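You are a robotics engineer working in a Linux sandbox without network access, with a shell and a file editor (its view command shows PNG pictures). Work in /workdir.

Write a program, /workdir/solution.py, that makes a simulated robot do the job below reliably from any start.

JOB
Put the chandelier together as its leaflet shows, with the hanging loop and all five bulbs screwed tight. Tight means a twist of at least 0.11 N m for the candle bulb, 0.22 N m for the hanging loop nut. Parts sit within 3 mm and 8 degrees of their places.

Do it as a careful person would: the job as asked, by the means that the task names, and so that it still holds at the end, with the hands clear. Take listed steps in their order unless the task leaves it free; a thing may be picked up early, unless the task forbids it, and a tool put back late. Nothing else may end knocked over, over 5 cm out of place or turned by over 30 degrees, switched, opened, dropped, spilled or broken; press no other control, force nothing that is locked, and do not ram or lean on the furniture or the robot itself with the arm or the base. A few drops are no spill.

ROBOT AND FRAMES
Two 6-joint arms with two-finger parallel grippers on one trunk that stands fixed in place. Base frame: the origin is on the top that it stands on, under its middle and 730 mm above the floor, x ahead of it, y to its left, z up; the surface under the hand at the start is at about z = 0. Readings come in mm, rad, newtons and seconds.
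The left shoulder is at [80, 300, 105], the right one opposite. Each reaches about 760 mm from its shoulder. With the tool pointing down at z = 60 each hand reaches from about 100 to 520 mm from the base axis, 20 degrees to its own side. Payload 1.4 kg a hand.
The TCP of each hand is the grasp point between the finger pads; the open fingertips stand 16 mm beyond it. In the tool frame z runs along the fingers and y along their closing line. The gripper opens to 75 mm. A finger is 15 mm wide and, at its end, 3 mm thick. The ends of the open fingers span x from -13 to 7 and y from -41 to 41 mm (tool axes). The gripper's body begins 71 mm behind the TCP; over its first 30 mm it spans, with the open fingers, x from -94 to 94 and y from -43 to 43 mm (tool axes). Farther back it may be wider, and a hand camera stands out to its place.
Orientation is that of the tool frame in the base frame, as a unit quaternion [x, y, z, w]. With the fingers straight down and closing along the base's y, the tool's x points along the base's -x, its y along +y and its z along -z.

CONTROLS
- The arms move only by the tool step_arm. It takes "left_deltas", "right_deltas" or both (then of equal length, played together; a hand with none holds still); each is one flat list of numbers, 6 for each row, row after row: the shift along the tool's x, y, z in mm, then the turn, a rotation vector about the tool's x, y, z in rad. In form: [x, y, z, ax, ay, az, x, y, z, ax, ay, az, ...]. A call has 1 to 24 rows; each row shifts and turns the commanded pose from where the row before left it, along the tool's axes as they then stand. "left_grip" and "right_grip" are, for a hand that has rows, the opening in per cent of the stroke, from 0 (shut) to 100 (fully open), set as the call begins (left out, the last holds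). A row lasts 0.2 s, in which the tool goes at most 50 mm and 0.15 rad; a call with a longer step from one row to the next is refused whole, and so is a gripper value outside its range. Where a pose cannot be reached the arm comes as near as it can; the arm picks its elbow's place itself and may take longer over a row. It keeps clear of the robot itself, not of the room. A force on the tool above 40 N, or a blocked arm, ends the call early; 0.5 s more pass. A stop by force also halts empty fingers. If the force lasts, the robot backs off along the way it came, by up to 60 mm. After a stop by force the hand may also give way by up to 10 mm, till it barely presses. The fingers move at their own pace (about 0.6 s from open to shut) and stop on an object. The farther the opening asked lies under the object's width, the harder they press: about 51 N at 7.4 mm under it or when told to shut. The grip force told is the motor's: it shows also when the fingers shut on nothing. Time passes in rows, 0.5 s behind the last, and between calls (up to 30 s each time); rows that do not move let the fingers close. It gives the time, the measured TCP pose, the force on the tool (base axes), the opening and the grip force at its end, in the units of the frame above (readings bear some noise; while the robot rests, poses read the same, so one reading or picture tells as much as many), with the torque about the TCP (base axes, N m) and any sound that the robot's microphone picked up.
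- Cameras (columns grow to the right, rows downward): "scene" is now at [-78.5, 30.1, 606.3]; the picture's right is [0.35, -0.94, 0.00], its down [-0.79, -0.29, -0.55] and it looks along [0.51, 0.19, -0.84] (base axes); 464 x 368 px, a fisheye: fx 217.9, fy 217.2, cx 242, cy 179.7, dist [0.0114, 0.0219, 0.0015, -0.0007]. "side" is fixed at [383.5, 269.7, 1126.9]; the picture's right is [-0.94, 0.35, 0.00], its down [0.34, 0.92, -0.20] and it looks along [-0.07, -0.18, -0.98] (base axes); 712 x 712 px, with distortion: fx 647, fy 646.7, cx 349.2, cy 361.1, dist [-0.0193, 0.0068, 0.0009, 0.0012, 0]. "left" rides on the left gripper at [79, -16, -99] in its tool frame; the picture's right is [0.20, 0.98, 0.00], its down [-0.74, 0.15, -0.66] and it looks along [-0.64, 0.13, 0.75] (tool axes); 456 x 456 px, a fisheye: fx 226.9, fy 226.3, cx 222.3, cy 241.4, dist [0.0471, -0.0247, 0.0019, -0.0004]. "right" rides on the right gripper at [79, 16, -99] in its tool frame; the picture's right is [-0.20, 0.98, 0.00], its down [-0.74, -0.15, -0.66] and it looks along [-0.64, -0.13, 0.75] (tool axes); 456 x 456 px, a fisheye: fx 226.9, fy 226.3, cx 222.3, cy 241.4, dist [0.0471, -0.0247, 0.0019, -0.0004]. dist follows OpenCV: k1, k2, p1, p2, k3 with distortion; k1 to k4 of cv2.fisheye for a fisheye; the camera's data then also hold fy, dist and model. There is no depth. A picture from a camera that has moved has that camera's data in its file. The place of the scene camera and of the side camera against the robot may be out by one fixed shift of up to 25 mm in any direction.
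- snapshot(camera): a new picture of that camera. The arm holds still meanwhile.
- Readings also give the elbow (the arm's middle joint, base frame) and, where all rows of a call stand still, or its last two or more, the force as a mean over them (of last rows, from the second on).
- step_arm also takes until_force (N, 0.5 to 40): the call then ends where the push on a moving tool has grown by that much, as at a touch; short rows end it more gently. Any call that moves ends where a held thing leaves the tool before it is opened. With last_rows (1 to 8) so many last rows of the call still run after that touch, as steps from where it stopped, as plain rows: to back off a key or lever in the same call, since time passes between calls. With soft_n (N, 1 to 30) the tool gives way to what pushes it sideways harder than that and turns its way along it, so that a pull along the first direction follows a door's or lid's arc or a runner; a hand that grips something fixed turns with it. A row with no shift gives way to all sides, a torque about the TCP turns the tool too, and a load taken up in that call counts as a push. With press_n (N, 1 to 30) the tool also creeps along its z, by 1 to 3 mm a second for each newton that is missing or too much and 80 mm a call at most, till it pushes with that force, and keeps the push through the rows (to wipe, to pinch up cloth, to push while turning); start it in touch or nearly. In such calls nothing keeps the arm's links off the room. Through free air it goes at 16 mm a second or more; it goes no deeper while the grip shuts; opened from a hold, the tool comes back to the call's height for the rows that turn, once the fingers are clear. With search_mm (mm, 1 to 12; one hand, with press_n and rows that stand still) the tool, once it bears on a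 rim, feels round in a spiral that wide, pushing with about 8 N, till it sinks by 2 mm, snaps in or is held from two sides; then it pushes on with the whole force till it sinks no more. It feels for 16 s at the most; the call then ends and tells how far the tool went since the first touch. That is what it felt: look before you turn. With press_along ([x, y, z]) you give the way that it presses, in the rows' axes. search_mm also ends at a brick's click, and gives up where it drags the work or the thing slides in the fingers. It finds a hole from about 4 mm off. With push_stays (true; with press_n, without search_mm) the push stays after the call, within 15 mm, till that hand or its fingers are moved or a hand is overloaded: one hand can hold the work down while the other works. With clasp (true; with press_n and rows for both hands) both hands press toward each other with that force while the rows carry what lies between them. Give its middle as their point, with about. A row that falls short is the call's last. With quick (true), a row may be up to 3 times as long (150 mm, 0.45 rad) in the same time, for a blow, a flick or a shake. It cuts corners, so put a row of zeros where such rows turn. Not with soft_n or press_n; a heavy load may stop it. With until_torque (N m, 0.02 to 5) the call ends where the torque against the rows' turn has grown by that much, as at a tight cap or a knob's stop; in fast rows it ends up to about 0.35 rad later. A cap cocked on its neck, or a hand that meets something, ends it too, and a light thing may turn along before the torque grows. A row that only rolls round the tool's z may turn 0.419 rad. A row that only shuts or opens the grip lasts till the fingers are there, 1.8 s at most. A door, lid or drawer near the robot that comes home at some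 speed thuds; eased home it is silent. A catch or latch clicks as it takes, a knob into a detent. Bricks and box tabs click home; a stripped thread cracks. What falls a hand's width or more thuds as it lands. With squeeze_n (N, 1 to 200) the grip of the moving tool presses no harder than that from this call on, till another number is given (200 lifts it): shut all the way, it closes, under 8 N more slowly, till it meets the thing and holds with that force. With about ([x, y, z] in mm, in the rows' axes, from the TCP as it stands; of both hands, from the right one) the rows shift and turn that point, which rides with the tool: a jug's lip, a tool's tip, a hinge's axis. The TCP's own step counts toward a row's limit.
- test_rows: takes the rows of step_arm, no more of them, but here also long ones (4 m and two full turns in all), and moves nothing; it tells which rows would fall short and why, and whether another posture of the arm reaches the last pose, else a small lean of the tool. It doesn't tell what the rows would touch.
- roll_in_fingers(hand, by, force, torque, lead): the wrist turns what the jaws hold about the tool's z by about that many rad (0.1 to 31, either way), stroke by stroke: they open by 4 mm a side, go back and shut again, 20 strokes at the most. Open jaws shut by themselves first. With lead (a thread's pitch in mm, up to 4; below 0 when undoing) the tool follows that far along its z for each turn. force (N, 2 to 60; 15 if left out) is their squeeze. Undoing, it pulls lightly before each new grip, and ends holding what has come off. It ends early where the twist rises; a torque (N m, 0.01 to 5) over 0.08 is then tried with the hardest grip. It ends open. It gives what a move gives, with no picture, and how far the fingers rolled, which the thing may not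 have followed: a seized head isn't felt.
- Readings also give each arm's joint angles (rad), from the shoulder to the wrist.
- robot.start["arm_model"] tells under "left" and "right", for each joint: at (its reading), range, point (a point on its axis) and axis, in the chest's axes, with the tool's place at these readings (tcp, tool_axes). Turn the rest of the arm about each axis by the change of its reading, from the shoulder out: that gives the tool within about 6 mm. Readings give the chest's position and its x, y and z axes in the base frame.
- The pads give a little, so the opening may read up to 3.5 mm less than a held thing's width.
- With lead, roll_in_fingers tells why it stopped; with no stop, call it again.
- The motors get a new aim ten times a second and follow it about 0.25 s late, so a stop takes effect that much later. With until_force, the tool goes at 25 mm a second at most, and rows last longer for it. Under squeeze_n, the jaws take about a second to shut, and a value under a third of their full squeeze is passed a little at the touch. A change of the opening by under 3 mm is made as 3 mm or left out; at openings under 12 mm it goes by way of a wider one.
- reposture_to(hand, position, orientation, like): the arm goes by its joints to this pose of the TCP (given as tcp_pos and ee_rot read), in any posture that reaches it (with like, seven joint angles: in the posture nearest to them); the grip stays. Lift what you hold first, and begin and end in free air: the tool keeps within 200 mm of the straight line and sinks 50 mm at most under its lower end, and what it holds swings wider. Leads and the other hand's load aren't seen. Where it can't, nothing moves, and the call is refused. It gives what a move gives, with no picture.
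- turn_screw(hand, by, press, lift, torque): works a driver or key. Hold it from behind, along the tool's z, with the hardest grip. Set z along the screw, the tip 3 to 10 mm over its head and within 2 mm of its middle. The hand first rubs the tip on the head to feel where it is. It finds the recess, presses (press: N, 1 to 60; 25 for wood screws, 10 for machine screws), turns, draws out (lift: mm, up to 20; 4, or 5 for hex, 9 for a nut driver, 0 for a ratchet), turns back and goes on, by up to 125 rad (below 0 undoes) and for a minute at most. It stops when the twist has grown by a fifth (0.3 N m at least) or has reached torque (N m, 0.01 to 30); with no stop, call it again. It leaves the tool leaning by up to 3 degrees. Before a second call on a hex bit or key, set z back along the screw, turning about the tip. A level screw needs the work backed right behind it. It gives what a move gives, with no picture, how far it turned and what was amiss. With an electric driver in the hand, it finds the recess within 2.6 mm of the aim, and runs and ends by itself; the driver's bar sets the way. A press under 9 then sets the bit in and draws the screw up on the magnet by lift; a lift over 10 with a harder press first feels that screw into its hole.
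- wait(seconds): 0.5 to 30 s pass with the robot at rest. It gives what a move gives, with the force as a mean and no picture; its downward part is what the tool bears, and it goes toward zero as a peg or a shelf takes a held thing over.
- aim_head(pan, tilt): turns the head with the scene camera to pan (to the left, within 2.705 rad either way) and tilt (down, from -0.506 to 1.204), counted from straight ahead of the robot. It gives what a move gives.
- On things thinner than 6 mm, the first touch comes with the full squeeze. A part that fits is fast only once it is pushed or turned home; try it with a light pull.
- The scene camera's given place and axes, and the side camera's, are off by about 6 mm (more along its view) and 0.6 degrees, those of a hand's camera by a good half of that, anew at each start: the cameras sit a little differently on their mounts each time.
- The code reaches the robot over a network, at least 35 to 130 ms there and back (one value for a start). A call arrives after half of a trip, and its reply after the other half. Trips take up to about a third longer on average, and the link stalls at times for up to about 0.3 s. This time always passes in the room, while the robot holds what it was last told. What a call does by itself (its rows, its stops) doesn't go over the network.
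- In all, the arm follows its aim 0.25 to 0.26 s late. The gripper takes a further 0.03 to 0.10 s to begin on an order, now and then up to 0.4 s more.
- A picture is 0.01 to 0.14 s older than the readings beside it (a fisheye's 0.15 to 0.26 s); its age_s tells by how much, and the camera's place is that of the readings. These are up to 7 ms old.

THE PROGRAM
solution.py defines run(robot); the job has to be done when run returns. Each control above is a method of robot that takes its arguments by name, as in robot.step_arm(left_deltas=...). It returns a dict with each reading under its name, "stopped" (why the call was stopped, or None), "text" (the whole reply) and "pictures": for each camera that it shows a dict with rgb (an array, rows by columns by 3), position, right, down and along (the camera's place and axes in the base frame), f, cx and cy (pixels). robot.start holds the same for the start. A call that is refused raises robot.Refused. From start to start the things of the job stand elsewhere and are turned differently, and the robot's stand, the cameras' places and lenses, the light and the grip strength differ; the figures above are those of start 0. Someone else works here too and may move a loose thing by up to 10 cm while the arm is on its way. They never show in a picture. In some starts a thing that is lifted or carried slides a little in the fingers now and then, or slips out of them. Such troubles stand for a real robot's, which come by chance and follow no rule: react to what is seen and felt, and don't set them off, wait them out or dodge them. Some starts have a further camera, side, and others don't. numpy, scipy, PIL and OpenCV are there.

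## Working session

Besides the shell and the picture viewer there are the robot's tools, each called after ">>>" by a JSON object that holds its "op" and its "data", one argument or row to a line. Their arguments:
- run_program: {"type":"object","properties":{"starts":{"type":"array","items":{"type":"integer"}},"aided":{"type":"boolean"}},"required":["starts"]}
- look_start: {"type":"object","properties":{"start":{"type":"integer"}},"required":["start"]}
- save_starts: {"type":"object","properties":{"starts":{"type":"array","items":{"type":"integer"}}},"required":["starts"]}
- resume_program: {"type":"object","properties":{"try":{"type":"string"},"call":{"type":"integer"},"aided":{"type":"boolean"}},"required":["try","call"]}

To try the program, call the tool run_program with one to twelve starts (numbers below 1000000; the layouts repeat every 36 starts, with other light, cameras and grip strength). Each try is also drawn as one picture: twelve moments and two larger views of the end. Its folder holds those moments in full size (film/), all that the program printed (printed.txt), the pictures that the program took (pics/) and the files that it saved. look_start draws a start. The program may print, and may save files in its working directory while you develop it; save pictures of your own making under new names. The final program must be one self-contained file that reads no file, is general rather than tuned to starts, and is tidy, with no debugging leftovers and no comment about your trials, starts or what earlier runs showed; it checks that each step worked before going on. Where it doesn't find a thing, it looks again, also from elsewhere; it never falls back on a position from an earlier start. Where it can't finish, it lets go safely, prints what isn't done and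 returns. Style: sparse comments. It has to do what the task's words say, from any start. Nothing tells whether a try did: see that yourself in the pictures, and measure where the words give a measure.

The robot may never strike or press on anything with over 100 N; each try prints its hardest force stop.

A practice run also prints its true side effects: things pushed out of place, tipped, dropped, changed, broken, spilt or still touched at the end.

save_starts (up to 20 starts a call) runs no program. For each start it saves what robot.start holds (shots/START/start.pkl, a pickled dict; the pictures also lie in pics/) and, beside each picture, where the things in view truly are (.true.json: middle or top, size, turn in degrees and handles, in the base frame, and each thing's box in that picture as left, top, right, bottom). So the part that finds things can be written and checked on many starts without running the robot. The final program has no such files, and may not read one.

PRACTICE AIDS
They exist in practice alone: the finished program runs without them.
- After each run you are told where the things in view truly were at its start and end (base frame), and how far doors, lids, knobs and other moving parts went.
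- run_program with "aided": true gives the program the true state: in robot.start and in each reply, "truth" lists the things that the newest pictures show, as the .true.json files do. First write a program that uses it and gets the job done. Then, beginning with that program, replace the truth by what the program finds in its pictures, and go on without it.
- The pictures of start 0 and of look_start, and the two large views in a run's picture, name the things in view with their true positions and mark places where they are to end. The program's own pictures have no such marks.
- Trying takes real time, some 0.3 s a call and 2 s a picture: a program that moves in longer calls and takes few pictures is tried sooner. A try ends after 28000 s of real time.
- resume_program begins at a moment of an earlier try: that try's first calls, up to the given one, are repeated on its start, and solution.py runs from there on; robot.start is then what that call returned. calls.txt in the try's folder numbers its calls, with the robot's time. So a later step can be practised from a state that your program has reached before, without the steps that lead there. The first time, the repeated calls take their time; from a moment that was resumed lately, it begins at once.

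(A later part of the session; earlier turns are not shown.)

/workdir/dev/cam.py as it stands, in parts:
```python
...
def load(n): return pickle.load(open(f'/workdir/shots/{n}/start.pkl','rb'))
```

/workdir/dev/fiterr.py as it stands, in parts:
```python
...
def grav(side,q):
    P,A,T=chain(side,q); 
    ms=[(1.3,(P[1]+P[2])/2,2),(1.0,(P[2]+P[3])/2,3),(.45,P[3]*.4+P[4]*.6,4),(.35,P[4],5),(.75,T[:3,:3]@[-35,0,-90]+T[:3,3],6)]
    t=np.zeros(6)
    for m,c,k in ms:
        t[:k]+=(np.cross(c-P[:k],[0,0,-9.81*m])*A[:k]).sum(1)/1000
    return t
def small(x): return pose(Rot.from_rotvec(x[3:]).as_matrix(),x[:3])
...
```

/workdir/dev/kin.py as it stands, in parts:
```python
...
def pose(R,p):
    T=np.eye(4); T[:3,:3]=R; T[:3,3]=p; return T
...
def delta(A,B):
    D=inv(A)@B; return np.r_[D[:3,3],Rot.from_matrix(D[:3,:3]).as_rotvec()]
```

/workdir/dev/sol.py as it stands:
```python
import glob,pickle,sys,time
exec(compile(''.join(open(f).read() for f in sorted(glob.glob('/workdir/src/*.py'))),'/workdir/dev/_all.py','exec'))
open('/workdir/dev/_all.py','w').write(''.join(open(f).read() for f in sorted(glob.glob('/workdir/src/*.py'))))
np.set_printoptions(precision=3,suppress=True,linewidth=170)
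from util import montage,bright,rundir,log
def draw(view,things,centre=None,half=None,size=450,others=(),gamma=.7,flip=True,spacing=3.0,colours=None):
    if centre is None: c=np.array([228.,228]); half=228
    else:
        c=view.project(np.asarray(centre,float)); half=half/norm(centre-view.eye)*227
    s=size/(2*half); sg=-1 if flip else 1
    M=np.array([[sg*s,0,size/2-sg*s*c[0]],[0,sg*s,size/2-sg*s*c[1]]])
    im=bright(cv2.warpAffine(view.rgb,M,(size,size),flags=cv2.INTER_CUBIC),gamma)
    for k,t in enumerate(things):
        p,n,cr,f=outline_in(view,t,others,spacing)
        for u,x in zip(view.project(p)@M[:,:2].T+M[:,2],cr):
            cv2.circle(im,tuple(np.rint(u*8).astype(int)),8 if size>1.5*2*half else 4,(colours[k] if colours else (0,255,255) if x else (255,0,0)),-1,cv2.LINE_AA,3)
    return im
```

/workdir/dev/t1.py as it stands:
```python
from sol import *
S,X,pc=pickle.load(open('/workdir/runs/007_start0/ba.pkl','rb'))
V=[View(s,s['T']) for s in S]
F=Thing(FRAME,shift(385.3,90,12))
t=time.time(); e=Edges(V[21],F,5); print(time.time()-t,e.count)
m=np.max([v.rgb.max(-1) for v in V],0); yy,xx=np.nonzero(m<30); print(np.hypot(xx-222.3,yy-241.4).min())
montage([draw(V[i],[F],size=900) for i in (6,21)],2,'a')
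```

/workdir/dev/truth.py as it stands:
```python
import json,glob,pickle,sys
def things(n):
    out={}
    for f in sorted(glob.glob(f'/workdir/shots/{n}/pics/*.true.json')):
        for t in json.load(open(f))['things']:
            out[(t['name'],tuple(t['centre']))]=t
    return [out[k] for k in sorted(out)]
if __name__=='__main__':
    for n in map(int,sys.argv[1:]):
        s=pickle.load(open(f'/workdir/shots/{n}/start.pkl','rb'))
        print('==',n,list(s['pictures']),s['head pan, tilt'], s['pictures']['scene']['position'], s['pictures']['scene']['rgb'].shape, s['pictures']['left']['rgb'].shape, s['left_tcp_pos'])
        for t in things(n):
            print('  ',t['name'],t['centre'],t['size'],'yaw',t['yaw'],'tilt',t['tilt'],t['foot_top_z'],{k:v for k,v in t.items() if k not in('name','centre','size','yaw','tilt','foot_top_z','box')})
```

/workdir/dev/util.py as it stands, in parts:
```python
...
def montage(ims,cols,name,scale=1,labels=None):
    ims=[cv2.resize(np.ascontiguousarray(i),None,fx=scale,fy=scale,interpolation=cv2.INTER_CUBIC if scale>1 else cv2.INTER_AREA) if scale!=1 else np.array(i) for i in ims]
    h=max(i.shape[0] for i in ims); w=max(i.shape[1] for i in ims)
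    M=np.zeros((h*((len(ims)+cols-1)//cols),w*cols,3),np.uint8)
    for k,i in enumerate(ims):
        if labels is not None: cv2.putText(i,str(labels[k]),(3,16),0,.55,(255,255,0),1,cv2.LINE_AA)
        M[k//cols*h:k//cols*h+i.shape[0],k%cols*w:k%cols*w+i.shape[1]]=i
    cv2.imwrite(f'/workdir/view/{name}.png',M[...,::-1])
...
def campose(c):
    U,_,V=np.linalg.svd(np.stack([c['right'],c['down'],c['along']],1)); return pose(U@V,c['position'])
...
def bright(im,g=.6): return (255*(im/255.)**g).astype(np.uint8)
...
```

View /workdir/start0/pics/000_side.png

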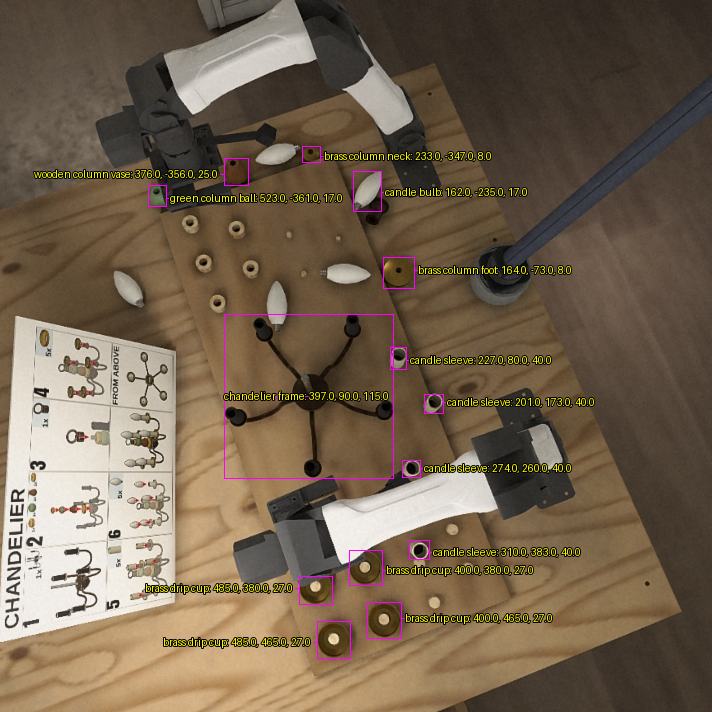

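```bash
cd /workdir; cat dev/kin.py dev/fiterr.py; python3 dev/truth.py 0; ls view; cd dev; python3 t1.py
```

```text
import numpy as np
from scipy.spatial.transform import Rotation as Rot
SIDE={'left':1,'right':-1}
LO=np.array([-2.5,-1.5,-1.53,-3.1,-1.53,-2.05]); HI=np.array([2.5,2.05,1.48,-0.04,1.53,2.05])
R0=np.diag([-1.,1,-1])
def rx(a): c,s=np.cos(a),np.sin(a); return np.array([[1,0,0],[0,c,-s],[0,s,c]])
def ry(a): c,s=np.cos(a),np.sin(a); return np.array([[c,0,s],[0,1,0],[-s,0,c]])
def rz(a): c,s=np.cos(a),np.sin(a); return np.array([[c,-s,0],[s,c,0],[0,0,1]])
def pose(R,p):
    T=np.eye(4); T[:3,:3]=R; T[:3,3]=p; return T
def inv(T): return pose(T[:3,:3].T,-T[:3,:3].T@T[:3,3])
def chain(side,q):
    R1=rz(q[0]); p1=np.array([60,300*SIDE[side],105.]); p2=p1+R1@[20,0,0]
    R2=R1@ry(q[1]); p3=p2+R2@[0,0,264]
    R3=R2@ry(q[2]); p4=p3+R3@[245,0,60]
    R4=R3@ry(q[3]); p5=p4+R4@[0,0,-74]
    R5=R4@rx(q[4]); R6=R5@rz(q[5])
    T=pose(R6@R0,p5+R6@[-44,0,-166.25])
    return np.array([p1,p2,p3,p4,p5,p5]),np.array([[0,0,1],R1[:,1],R1[:,1],R1[:,1],R4[:,0],R5[:,2]]),T
def fk(side,q): return chain(side,q)[2]
def jac(side,q):
    P,A,T=chain(side,q)
    return np.vstack([np.cross(A,T[:3,3]-P).T,A.T])
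def ik(side,T,check=True):
    R6=T[:3,:3]@R0; W=T[:3,3]-R6@[-44,0,-166.25]-[60,300*SIDE[side],105]
    q1=np.arctan2(W[1],W[0]); M=rz(-q1)@R6
    q5=np.arcsin(np.clip(-M[1,2],-1,1)); a=np.arctan2(M[0,2],M[2,2]); q6=np.arctan2(M[1,0],M[1,1])
    x=np.hypot(W[0],W[1])-20+74*np.sin(a); z=W[2]+74*np.cos(a)
    L=np.hypot(245,60); d=np.hypot(x,z); c=(d*d-264**2-L*L)/(2*264*L)
    if abs(c)>1: return None
    e=np.arccos(c); q2=np.arctan2(x,z)-np.arctan2(L*np.sin(e),264+L*np.cos(e)); q3=e-np.arctan2(245,60)
    q=np.array([q1,q2,q3,a-q2-q3,q5,q6])
    if check and ((q<LO).any() or (q>HI).any()): return None
    return q
def joints(side,r):
    a=np.array(r[side+'_joint angles'])[[0,1,3,4,5,6]]-[0,0,np.pi/2,np.pi/2,np.pi/2,0]
    return a*([-1,1,1,1,1,1] if side=='left' else [1,1,1,1,-1,-1])
def tcp(side,r): return pose(Rot.from_quat(r[side+'_ee_rot']).as_matrix(),r[side+'_tcp_pos'])
def tool(p,az,tilt,roll=0):
    return pose(rz(az)@ry(-tilt)@rz(roll)@R0,p)
def delta(A,B):
    D=inv(A)@B; return np.r_[D[:3,3],Rot.from_matrix(D[:3,:3]).as_rotvec()]
import sys; sys.path.insert(0,'/workdir/dev')
from util import *
from scipy.optimize import least_squares
def grav(side,q):
    P,A,T=chain(side,q); 
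    ms=[(1.3,(P[1]+P[2])/2,2),(1.0,(P[2]+P[3])/2,3),(.45,P[3]*.4+P[4]*.6,4),(.35,P[4],5),(.75,T[:3,:3]@[-35,0,-90]+T[:3,3],6)]
    t=np.zeros(6)
    for m,c,k in ms:
        t[:k]+=(np.cross(c-P[:k],[0,0,-9.81*m])*A[:k]).sum(1)/1000
    return t
def small(x): return pose(Rot.from_rotvec(x[3:]).as_matrix(),x[:3])
def run(d,terms):
    S,X,pc=pickle.load(open(d+'/ba.pkl','rb'))
    for s in S:
        s['q']=ik(s['cam'],tcp(s['cam'],s['last']),False); s['g']=grav(s['cam'],s['q']); s['M']=inv(tcp(s['cam'],s['last']))@campose(s); s['e']=s['cmd'][s['cam']]-s['q']
    M={c:small(np.mean([delta(np.eye(4),s['M']) for s in S if s['cam']==c],0)) for c in SIDE}
    F={'off':lambda s:np.ones(6),'g':lambda s:s['g'],'sg':lambda s:np.tanh(s['g']/.03),'dir':lambda s:np.clip(s['e']/.015,-1,1),'sin':lambda s:np.sin(s['q']),'cos':lambda s:np.cos(s['q']),'sin2':lambda s:np.sin(2*s['q']),'cos2':lambda s:np.cos(2*s['q']),'q':lambda s:s['q']}
    for s in S: s['F']=np.array([F[t](s) for t in terms])
    n=6*len(terms)+12
    def res(x,prior=True):
        out=[]; G=small(x[:6])
        for s in S:
            p=x[7:7+n] if s['cam']=='left' else x[7+n:]
            B=pose(np.eye(3),[60,300*SIDE[s['cam']],0])
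            T=B@small(p[6:12])@inv(B)@fk(s['cam'],s['q']+(p[12:].reshape(-1,6)*s['F']).sum(0))@M[s['cam']]@small(p[:6])
            V=s['T'].copy(); V[:3,3]=(V[:3,3]-[350,0,200])*(1+x[6])+[350,0,200]
            out.append(delta(T,G@V)/[.4,.4,.4,.001,.001,.001])
        out=np.array(out)
        if not prior: return out*[.4,.4,.4,1,1,1]
        sg=np.r_[[4]*3,[.01]*3,[1]*3,[.003]*3,[.03]*(n-12)]
        return np.r_[out.ravel(),x[7:]/np.r_[sg,sg]]
    x=np.zeros(7+2*n); r=res(x); J=np.stack([(res(d*1e-5)-r)/1e-5 for d in np.eye(len(x))],1)
    for _ in range(5): x-=np.linalg.lstsq(J,res(x),rcond=None)[0]
    print(terms,'rms',res(x,False).std(0).round(2))
    return x,n,S,res(x,False)
if __name__=='__main__':
  for d in sys.argv[1:]:
    for terms in (['off'],['off','g'],['off','g','dir'],['off','g','sg','dir'],['off','g','sg','dir','sin','cos']):
        x,n,S,r=run(d,terms)
        if len(terms)==4:
            print('gauge',x[:7])
            for p in (x[7:7+n],x[7+n:]):
                print(' cam',p[:3].round(1),p[3:6]*1000,'base',p[6:9].round(1),p[9:12]*1000)
                for t,v in zip(terms,p[12:].reshape(-1,6)): print('  ',t,(v*1000).round(1))
== 0 ['scene', 'right', 'left', 'side'] [0.354, 0.995] [-78.5  30.1 606.3] (368, 464, 3) (456, 456, 3) [399.7, 290.8, 115.5]
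   brass column foot [164.0, -73.0, 8.0] [54.0, 54.0, 16.0] yaw -172.0 tilt 0 [0.0, 16.0] {}
   brass column neck [233.0, -347.0, 8.0] [32.0, 32.0, 15.0] yaw 150.0 tilt 0 [0.0, 15.0] {}
   brass drip cup [400.0, 380.0, 27.0] [52.0, 52.0, 14.0] yaw -90.0 tilt 0 [20.0, 34.0] {}
   brass drip cup [400.0, 465.0, 27.0] [52.0, 52.0, 14.0] yaw -90.0 tilt 0 [20.0, 34.0] {}
   brass drip cup [485.0, 295.0, 27.0] [52.0, 52.0, 14.0] yaw -90.0 tilt 0 [20.0, 34.0] {}
   brass drip cup [485.0, 380.0, 27.0] [52.0, 52.0, 14.0] yaw -90.0 tilt 0 [20.0, 34.0] {}
   brass drip cup [485.0, 465.0, 27.0] [52.0, 52.0, 14.0] yaw -90.0 tilt 0 [20.0, 34.0] {}
   candle bulb [162.0, -235.0, 17.0] [35.0, 35.0, 89.0] yaw 127.0 tilt 91 [-8.0, 42.0] {}
   candle sleeve [196.0, 335.0, 40.0] [25.0, 24.0, 56.0] yaw 12.0 tilt 0 [12.0, 68.0] {}
   candle sleeve [201.0, 173.0, 40.0] [25.0, 24.0, 56.0] yaw 144.0 tilt 0 [12.0, 68.0] {}
   candle sleeve [227.0, 80.0, 40.0] [25.0, 24.0, 56.0] yaw -51.0 tilt 0 [12.0, 68.0] {}
   candle sleeve [274.0, 260.0, 40.0] [25.0, 24.0, 56.0] yaw -63.0 tilt 0 [12.0, 68.0] {}
   candle sleeve [310.0, 383.0, 40.0] [25.0, 24.0, 56.0] yaw -50.0 tilt 0 [12.0, 68.0] {}
   chandelier frame [397.0, 90.0, 115.0] [260.0, 249.0, 206.0] yaw -90.0 tilt 0 [12.0, 218.0] {}
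   green column ball [523.0, -361.0, 17.0] [38.0, 38.0, 34.0] yaw 171.0 tilt 0 [0.0, 34.0] {}
   wooden column vase [376.0, -356.0, 25.0] [44.0, 44.0, 50.0] yaw 25.0 tilt 0 [0.0, 50.0] {}
a.png
b.png
c.png
leaf.png
m0.png
m1.png
m2.png
m3.png
m4.png
m5.png
0.0630793571472168 968
260.32258833992876
```

View /workdir/view/a.png

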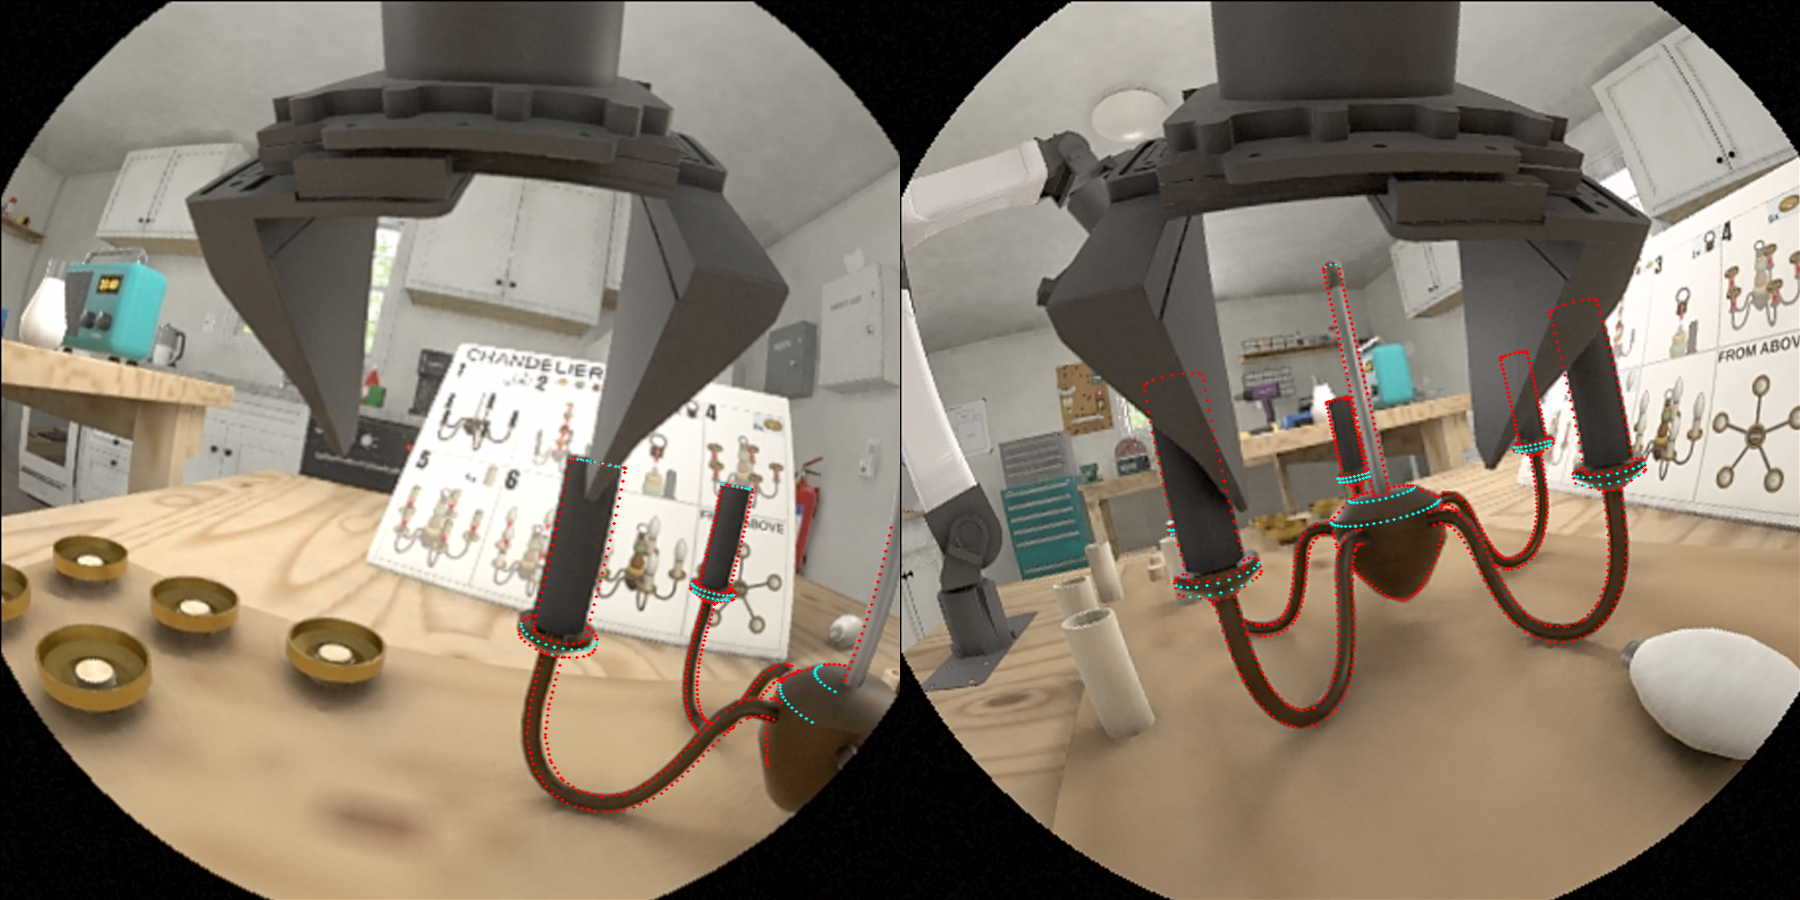

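View /workdir/view/leaf.png

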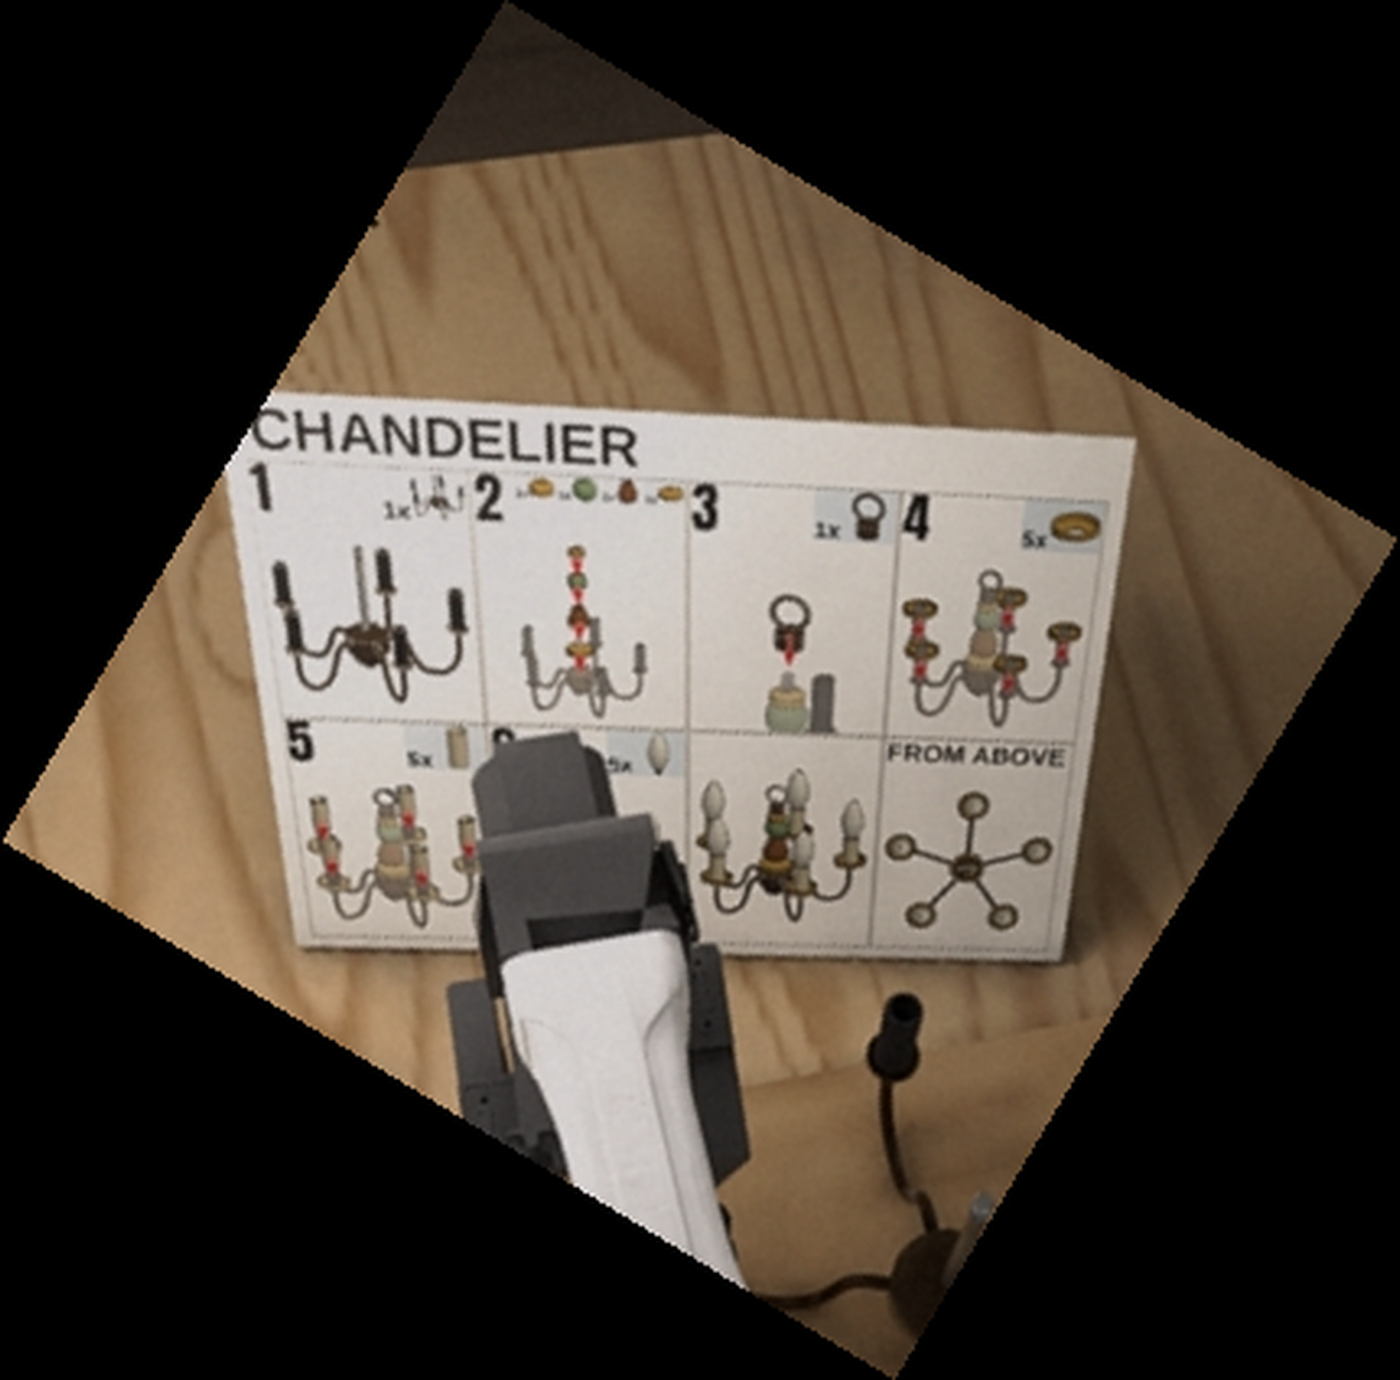

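```bash
cd /workdir/dev; cat > t2.py <<'E'
from sol import *
ims=[]
for n in range(40):
    s=pickle.load(open(f'/workdir/shots/{n}/start.pkl','rb'))
    ims.append(s['pictures']['side']['rgb'])
montage(ims,8,'a',.33,range(40))
E
python3 t2.py
```

```text
(no output)
```

View /workdir/view/a.png

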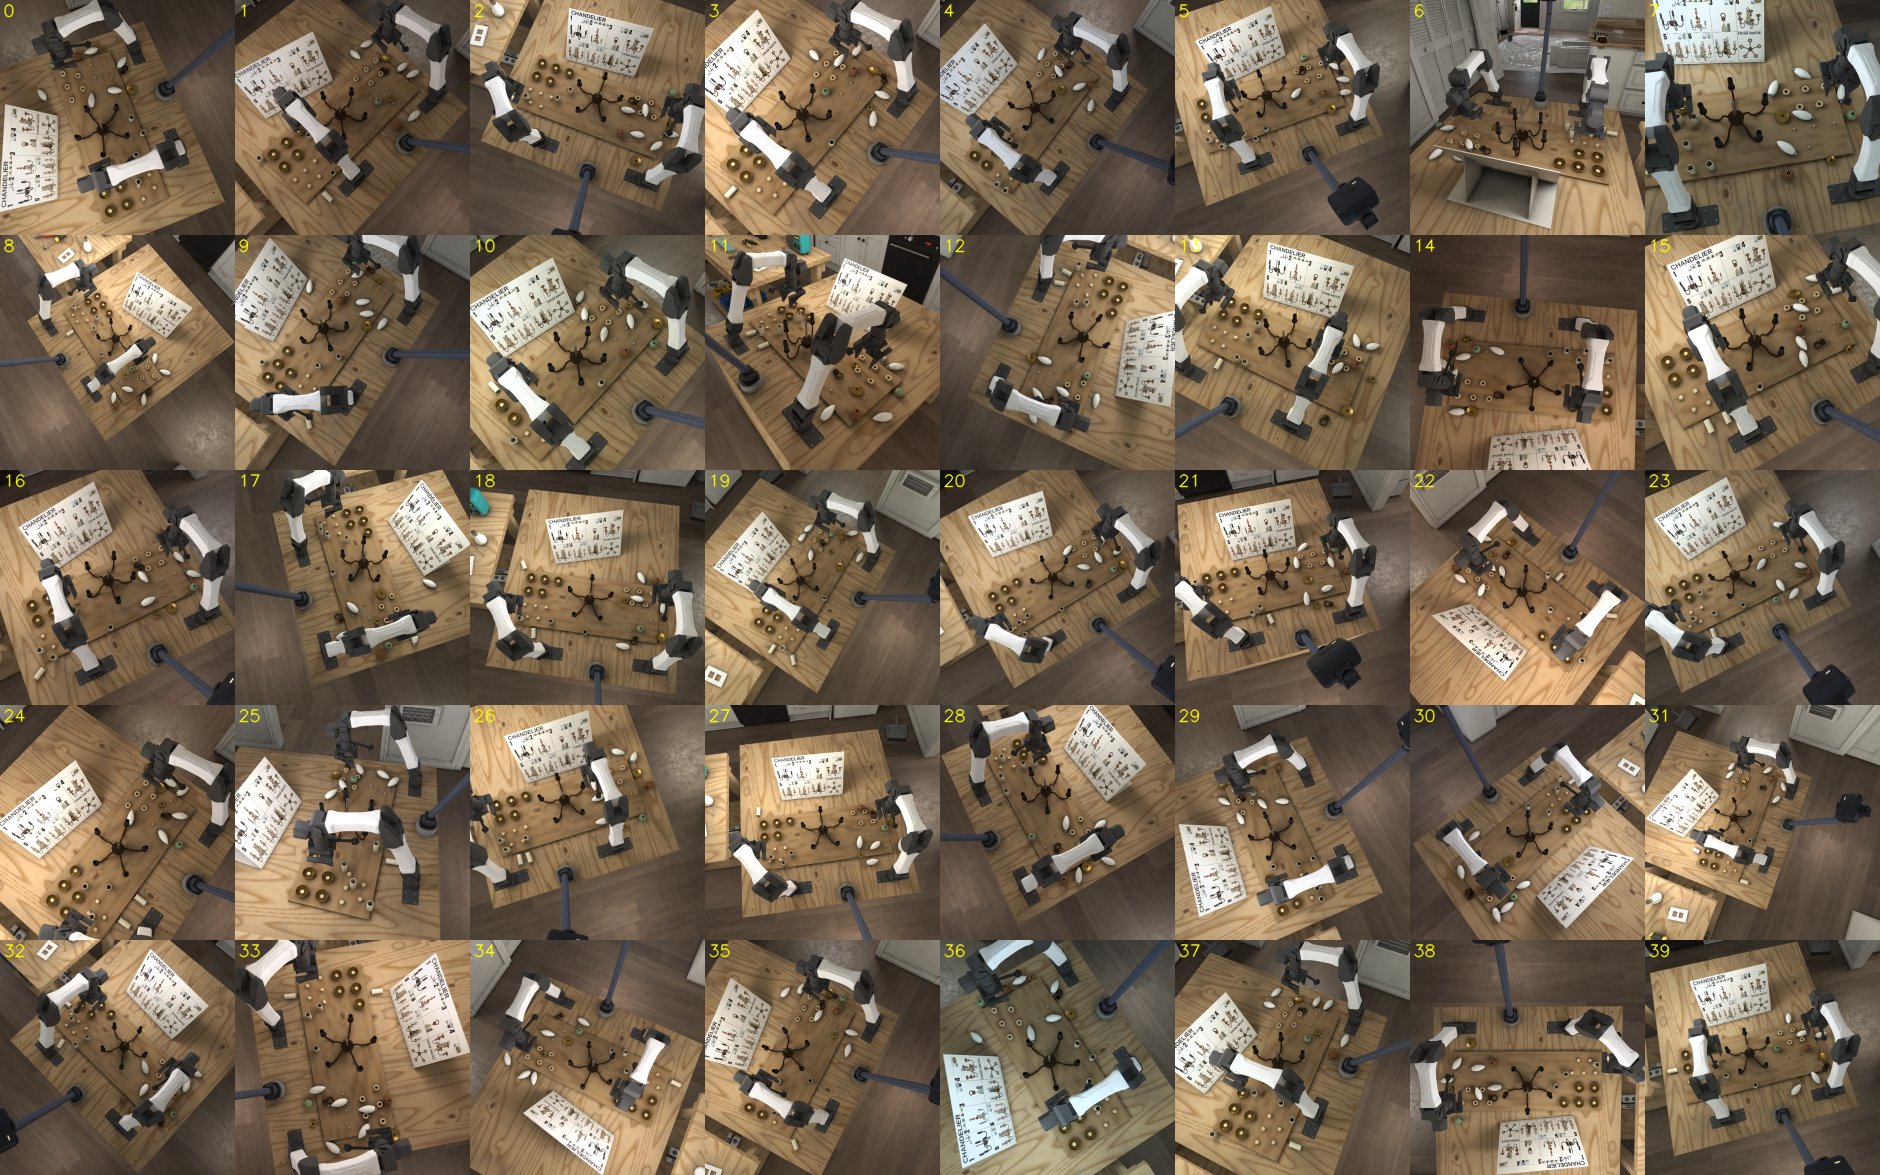

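```bash
cd /workdir/dev; cat > t3.py <<'E'
from fiterr import *
for d in ('/workdir/runs/006_start0','/workdir/runs/006_start36'):
    S,X,pc=pickle.load(open(d+'/ba.pkl','rb'))
    print({k:v for k,v in S[0]['last'].items() if k.startswith('left')}, S[0]['position'],S[0]['right']) if d[-2]=='t' else 0
    for side in SIDE:
        E=[];T=[];G=[]
        for s in S:
            if s['cam']!=side: continue
            q=ik(side,tcp(side,s['last']),False); e=s['cmd'][side]-q
            F=np.r_[s['last'].get(side+'_mean force',s['last'][side+'_ft_force']),s['last'][side+'_moment']]
            J=jac(side,q); J[:3]/=1000
            E.append(e);T.append(-J.T@F);G.append(grav(side,q))
        E,T,G=map(np.array,(E,T,G))
        print(d[-7:],side)
        for j in range(6):
            A=np.c_[E[:,j],G[:,j],np.ones(len(E))]; c=np.linalg.lstsq(A,T[:,j],rcond=None)[0]
            sg=np.sign(E[:,j]-np.median(E[:,j])*0)
            B=np.c_[sg,sg*abs(G[:,j]),G[:,j],np.ones(len(E))]; b=np.linalg.lstsq(B,E[:,j],rcond=None)[0]
            print(' j',j+1,'kp,g,c',c.round(2),'res',(A@c-T[:,j]).std().round(3),'| band,band*|g|,g,c',(b*1000).round(1),'res',((B@b-E[:,j]).std()*1000).round(1),'G',G[:,j].min().round(2),G[:,j].max().round(2))
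E
python3 t3.py
```

```text
{'left_tcp_pos': [273.0, 436.3, 307.6], 'left_ee_rot': [-0.33, 0.875, 0.125, 0.331], 'left_ft_force': [1.5, -1.4, -3.2], 'left_mean force': [1.42, -0.87, -2.08], 'left_moment': [-0.08, 0.08, -0.11], 'left_gripper_width': 75.0, 'left_grasp_force': 0.1, 'left_joint angles': [-0.503, -0.325, 0.0, 1.436, 1.319, 1.716, 0.166], 'left_elbow': [4.0, 268.9, 355.0], "left joints allow a turn about the tool's z of": [2.443, -1.92]} [190.7 340.4 329.6] [-0.761  0.634 -0.136]
_start0 left
 j 1 kp,g,c [18.13  0.   -0.04] res 0.468 | band,band*|g|,g,c [8.1 0.  0.  1. ] res 5.6 G 0.0 0.0
 j 2 kp,g,c [-7.01 -0.19  0.21] res 0.518 | band,band*|g|,g,c [ 5.2  2.5 -0.1  0.1] res 3.4 G -1.9 6.35
 j 3 kp,g,c [85.99  0.08 -0.28] res 0.414 | band,band*|g|,g,c [ 0.6  2.9 -2.4  8.7] res 4.0 G 4.41 6.34
 j 4 kp,g,c [-7.82  0.3  -0.28] res 0.817 | band,band*|g|,g,c [23.2 -0.6  1.1 -1.1] res 5.5 G 0.19 1.32
 j 5 kp,g,c [ 0.16  0.31 -0.05] res 0.292 | band,band*|g|,g,c [ 21.1 -15.6   3.9  -2.2] res 5.8 G -0.27 0.4
 j 6 kp,g,c [3.43 0.37 0.02] res 0.123 | band,band*|g|,g,c [ 13.6  -2.3 -53.3  -0.9] res 6.0 G -0.05 0.06
_start0 right
 j 1 kp,g,c [0.46 0.   0.03] res 0.506 | band,band*|g|,g,c [ 76.9   0.    0.  -43.4] res 76.9 G 0.0 0.0
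 j 2 kp,g,c [-0.14 -0.08  0.2 ] res 0.643 | band,band*|g|,g,c [ 45.2  17.8 -16.9 -35.9] res 106.9 G -0.46 9.03
 j 3 kp,g,c [ 15.27   1.9  -10.82] res 1.525 | band,band*|g|,g,c [ 17.7   1.8 -11.   57.6] res 20.5 G 4.98 6.31
 j 4 kp,g,c [ 0.58  1.29 -1.12] res 0.988 | band,band*|g|,g,c [61.  -1.6 -2.  42.7] res 59.4 G 0.13 1.29
 j 5 kp,g,c [0.14 0.21 0.04] res 0.228 | band,band*|g|,g,c [ 66.2  34.  121.7 -18.8] res 68.9 G -0.33 0.42
 j 6 kp,g,c [ 0.19  1.03 -0.02] res 0.123 | band,band*|g|,g,c [  59.1 -762.   156.8    7.4] res 44.5 G -0.05 0.04
start36 left
 j 1 kp,g,c [29.03  0.    0.08] res 0.404 | band,band*|g|,g,c [ 9.2  0.   0.  -1.2] res 5.3 G 0.0 0.0
 j 2 kp,g,c [-9.36 -0.17  0.17] res 0.53 | band,band*|g|,g,c [ 7.5  1.8 -0.9  0.4] res 5.4 G -1.9 6.45
 j 3 kp,g,c [86.84  0.11 -0.72] res 0.544 | band,band*|g|,g,c [-13.3   5.2  -2.8  14. ] res 5.3 G 4.42 6.33
 j 4 kp,g,c [-12.27   0.28  -0.26] res 0.803 | band,band*|g|,g,c [15.2  5.5 -0.7 -0.3] res 5.6 G 0.18 1.32
 j 5 kp,g,c [-3.16  0.22 -0.03] res 0.279 | band,band*|g|,g,c [15.4 13.6  2.5  1.6] res 4.9 G -0.26 0.4
 j 6 kp,g,c [ 4.25  0.16 -0.01] res 0.126 | band,band*|g|,g,c [12.5 -6.8  9.   1. ] res 5.6 G -0.05 0.06
start36 right
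 j 1 kp,g,c [18.15  0.    0.13] res 0.438 | band,band*|g|,g,c [11.1  0.   0.  -3.2] res 8.1 G 0.0 0.0
 j 2 kp,g,c [-9.2  -0.07  0.04] res 0.634 | band,band*|g|,g,c [ 7.7  1.5 -0.6 -2.7] res 8.6 G -2.13 6.91
 j 3 kp,g,c [41.46  0.77 -5.08] res 1.275 | band,band*|g|,g,c [-9.7  5.4  0.1  0.3] res 13.0 G 4.9 6.33
 j 4 kp,g,c [-9.71  1.27 -1.23] res 0.876 | band,band*|g|,g,c [15.8  3.7  6.6 -3.4] res 10.1 G 0.13 1.37
 j 5 kp,g,c [-1.06  0.16  0.05] res 0.222 | band,band*|g|,g,c [ 22.  -10.7   5.8  -3.5] res 5.7 G -0.31 0.42
 j 6 kp,g,c [ 3.06  0.99 -0.03] res 0.114 | band,band*|g|,g,c [ 13.1 -21.7   4.9   2. ] res 8.0 G -0.05 0.04
```

```bash
cd /workdir/dev; cat > t4.py <<'E'
from fiterr import *
D=[]
for d in ('/workdir/runs/006_start0','/workdir/runs/006_start36'):
    S,X,pc=pickle.load(open(d+'/ba.pkl','rb'))
    for s in S:
        s['M']=inv(tcp(s['cam'],s['last']))@campose(s)
    M={c:small(np.mean([delta(np.eye(4),s['M']) for s in S if s['cam']==c],0)) for c in SIDE}
    for s in S:
        s['q']=ik(s['cam'],campose(s)@inv(M[s['cam']]),False); s['g']=grav(s['cam'],s['q']); s['e']=s['cmd'][s['cam']]-s['q']; s['M']=M[s['cam']]
        s['sync']=abs(s['e']).max()<.05
    print(d,[sum(s['sync'] for s in S if s['cam']==c) for c in SIDE])
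    D.append([dict((k,s[k]) for k in ('cam','q','g','e','M','T')) for s in S if s['sync']])
def fit(S,feat,show=False):
    for s in S: s['F']=np.array([np.ones(6)]+feat(s))
    k=len(S[0]['F']); n=12+6*k
    def res(x,prior=True):
        out=[]; G=small(x[:6])
        for s in S:
            p=x[7:7+n] if s['cam']=='left' else x[7+n:]
            B=pose(np.eye(3),[60,300*SIDE[s['cam']],0])
            T=B@small(p[6:12])@inv(B)@fk(s['cam'],s['q']+(p[12:].reshape(-1,6)*s['F']).sum(0))@s['M']@small(p[:6])
            V=s['T'].copy(); V[:3,3]=(V[:3,3]-[350,0,200])*(1+x[6])+[350,0,200]
            out.append(delta(T,G@V)/[.4,.4,.4,.001,.001,.001])
        out=np.array(out)
        if not prior: return out*[.4,.4,.4,1,1,1]
        sg=np.r_[[4]*3,[.01]*3,[3]*3,[.006]*3,[.03]*(n-12)]
        return np.r_[out.ravel(),x[7:]/np.r_[sg,sg]]
    x=np.zeros(7+2*n); r=res(x); J=np.stack([(res(d*1e-5)-r)/1e-5 for d in np.eye(len(x))],1)
    for _ in range(4): x-=np.linalg.lstsq(J,res(x),rcond=None)[0]
    r=res(x,False)
    if show:
        for p in (x[7:7+n],x[7+n:]):
            print(' cam',p[:3].round(1),(p[3:6]*1000).round(1),'base',p[6:9].round(1),(p[9:12]*1000).round(1))
            for v in p[12:].reshape(-1,6): print('  ',(v*1000).round(1))
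    return r.std(0).round(2),round((res(x)**2).sum())
if __name__=='__main__':
  print('old',[fit(S,lambda s:[s['g'],np.tanh(s['g']/.03),np.clip(s['e']/.015,-1,1)]) for S in D])
  print('g,e',[fit(S,lambda s:[s['g'],s['e']*50]) for S in D])
  for kp in ([80,80,80,10,10,10],[55,55,55,16,16,10]):
    for t0 in (.03,.1,.3):
        print(kp,t0,[fit(S,lambda s:[s['g']+kp*s['e'],np.tanh((s['g']+kp*s['e'])/t0)]) for S in D])
E
python3 t4.py
```

```text
/workdir/runs/006_start0 [np.int64(45), np.int64(21)]
/workdir/runs/006_start36 [np.int64(45), np.int64(43)]
old [(array([0.49, 0.54, 0.5 , 1.35, 1.51, 1.32]), 729), (array([0.43, 0.6 , 0.8 , 2.36, 2.32, 1.51]), 1840)]
g,e [(array([0.5 , 0.55, 0.51, 1.33, 1.56, 1.33]), 742), (array([0.46, 0.6 , 0.73, 2.43, 2.24, 1.42]), 1771)]
[80, 80, 80, 10, 10, 10] 0.03 [(array([0.57, 0.64, 0.65, 2.45, 2.52, 2.66]), 1777), (array([0.49, 0.69, 0.92, 3.36, 3.02, 2.74]), 3336)]
[80, 80, 80, 10, 10, 10] 0.1 [(array([0.56, 0.64, 0.65, 2.37, 2.51, 2.68]), 1750), (array([0.49, 0.69, 0.92, 3.35, 3.03, 2.77]), 3341)]
[80, 80, 80, 10, 10, 10] 0.3 [(array([0.55, 0.65, 0.64, 2.26, 2.49, 2.74]), 1727), (array([0.48, 0.68, 0.89, 3.29, 2.98, 2.83]), 3275)]
[55, 55, 55, 16, 16, 10] 0.03 [(array([0.6 , 0.66, 0.65, 2.25, 2.29, 2.58]), 1635), (array([0.51, 0.68, 0.89, 3.16, 2.8 , 2.55]), 2986)]
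[55, 55, 55, 16, 16, 10] 0.1 [(array([0.59, 0.66, 0.65, 2.18, 2.22, 2.56]), 1582), (array([0.51, 0.68, 0.88, 3.08, 2.79, 2.53]), 2928)]
[55, 55, 55, 16, 16, 10] 0.3 [(array([0.59, 0.67, 0.64, 2.11, 2.2 , 2.54]), 1548), (array([0.52, 0.68, 0.87, 2.99, 2.84, 2.54]), 2890)]
```

```bash
cd /workdir/dev; cat > t5.py <<'E'
from t4 import *
for name,f in [('g,dir',lambda s:[s['g'],np.clip(s['e']/.015,-1,1)]),('g,sign',lambda s:[s['g'],np.clip(s['e']/.003,-1,1)]),('g,sg,sign',lambda s:[s['g'],np.tanh(s['g']/.03),np.clip(s['e']/.003,-1,1)]),('g,sg.1,sign',lambda s:[s['g'],np.tanh(s['g']/.15),np.clip(s['e']/.003,-1,1)]),
  ('g,sign,sin,cos',lambda s:[s['g'],np.clip(s['e']/.003,-1,1),np.sin(s['q']),np.cos(s['q'])]),('g,sign,e',lambda s:[s['g'],np.clip(s['e']/.003,-1,1),s['e']*50])]:
    print(name,[fit(S,f,name in('g,sign',)) for S in D])
E
python3 t5.py
```

```text
/workdir/runs/006_start0 [np.int64(45), np.int64(21)]
/workdir/runs/006_start36 [np.int64(45), np.int64(43)]
g,dir [(array([0.49, 0.55, 0.52, 1.39, 1.63, 1.35]), 772), (array([0.45, 0.61, 0.78, 2.67, 2.47, 1.33]), 1986)]
 cam [ 1.6 -2.2  1.7] [-3.7  6.3 -0.6] base [ 0.3  3.1 -2.1] [ 3.9 -7.4  0.5]
   [ 13.4  10.4 -28.9  30.7 -12.9  30.3]
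   [ 0.   1.1  4.   1.2 15.7 19.5]
   [-3.1 -0.8 -0.5 -1.6 -1.9 -1.5]
 cam [3.7 1.5 1.9] [-0.6 -4.1 -3.8] base [-0.3 -3.1  2.1] [1.1 7.4 0.2]
   [  4.1  -6.   10.8 -19.3  35.5 -22.9]
   [-0.   1.3 -0.1  9.2 14.5 -5.6]
   [-2.9 -0.3 -0.7 -1.4 -1.9 -2. ]
 cam [0.8 1.6 4.6] [-1.5  9.1  2.5] base [ 0.2  3.8 -2.2] [ 3.3 -6.3  0.5]
   [ 11.3  10.3 -29.4  29.9 -12.6  29.3]
   [ 0.   1.2  4.2  0.1 12.1 22.2]
   [-3.2 -0.7 -0.3 -1.5 -2.1 -1.8]
 cam [1.4 2.1 5.1] [-7.5  4.7  7.6] base [-0.2 -3.8  2.2] [ 1.9  6.3 -0. ]
   [ -0.2  -6.9  21.7 -23.3  35.3 -31.4]
   [ 0.   1.6 -0.8  8.4 15.4 34. ]
   [-2.5 -0.7 -1.7 -2.1 -2.1 -1.4]
g,sign [(array([0.5 , 0.53, 0.5 , 1.32, 1.74, 1.26]), 759), (array([0.46, 0.61, 0.79, 2.71, 2.72, 1.31]), 2134)]
g,sg,sign [(array([0.5 , 0.53, 0.49, 1.33, 1.68, 1.2 ]), 729), (array([0.44, 0.61, 0.81, 2.42, 2.58, 1.51]), 1992)]
g,sg.1,sign [(array([0.49, 0.52, 0.49, 1.27, 1.69, 1.18]), 717), (array([0.45, 0.61, 0.8 , 2.49, 2.63, 1.45]), 2024)]
g,sign,sin,cos [(array([0.43, 0.51, 0.48, 1.28, 1.62, 1.1 ]), 655), (array([0.47, 0.58, 0.77, 2.34, 2.55, 1.3 ]), 1855)]
g,sign,e [(array([0.5 , 0.54, 0.51, 1.19, 1.3 , 1.24]), 655), (array([0.47, 0.58, 0.69, 2.22, 2.21, 1.42]), 1636)]
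```

```bash
cd /workdir/dev; cat > t6.py <<'E'
from sol import *
S,X,pc=pickle.load(open('/workdir/runs/007_start0/ba.pkl','rb'))
ims=[]
for i in (43,45,48):
    print(i,S[i]['last']['right_gripper_width'])
    im=bright(cv2.resize(S[i]['rgb'][190:400,30:430],None,fx=4,fy=4,interpolation=cv2.INTER_CUBIC),.55)
    for x in range(40,430,20):
        for y in range(200,400,20): cv2.circle(im,(int((x-30+.5)*4),int((y-190+.5)*4)),2,(255,0,0),-1)
        cv2.putText(im,str(x),(int((x-30)*4)-12,14),0,.45,(0,0,255),1)
    for y in range(200,400,20): cv2.putText(im,str(y),(0,int((y-190)*4)+6),0,.45,(0,0,255),1)
    ims.append(im)
montage([ims[0],ims[2]],1,'a')
E
python3 t6.py
```

```text
43 75.0
45 35.0
48 0.0
```

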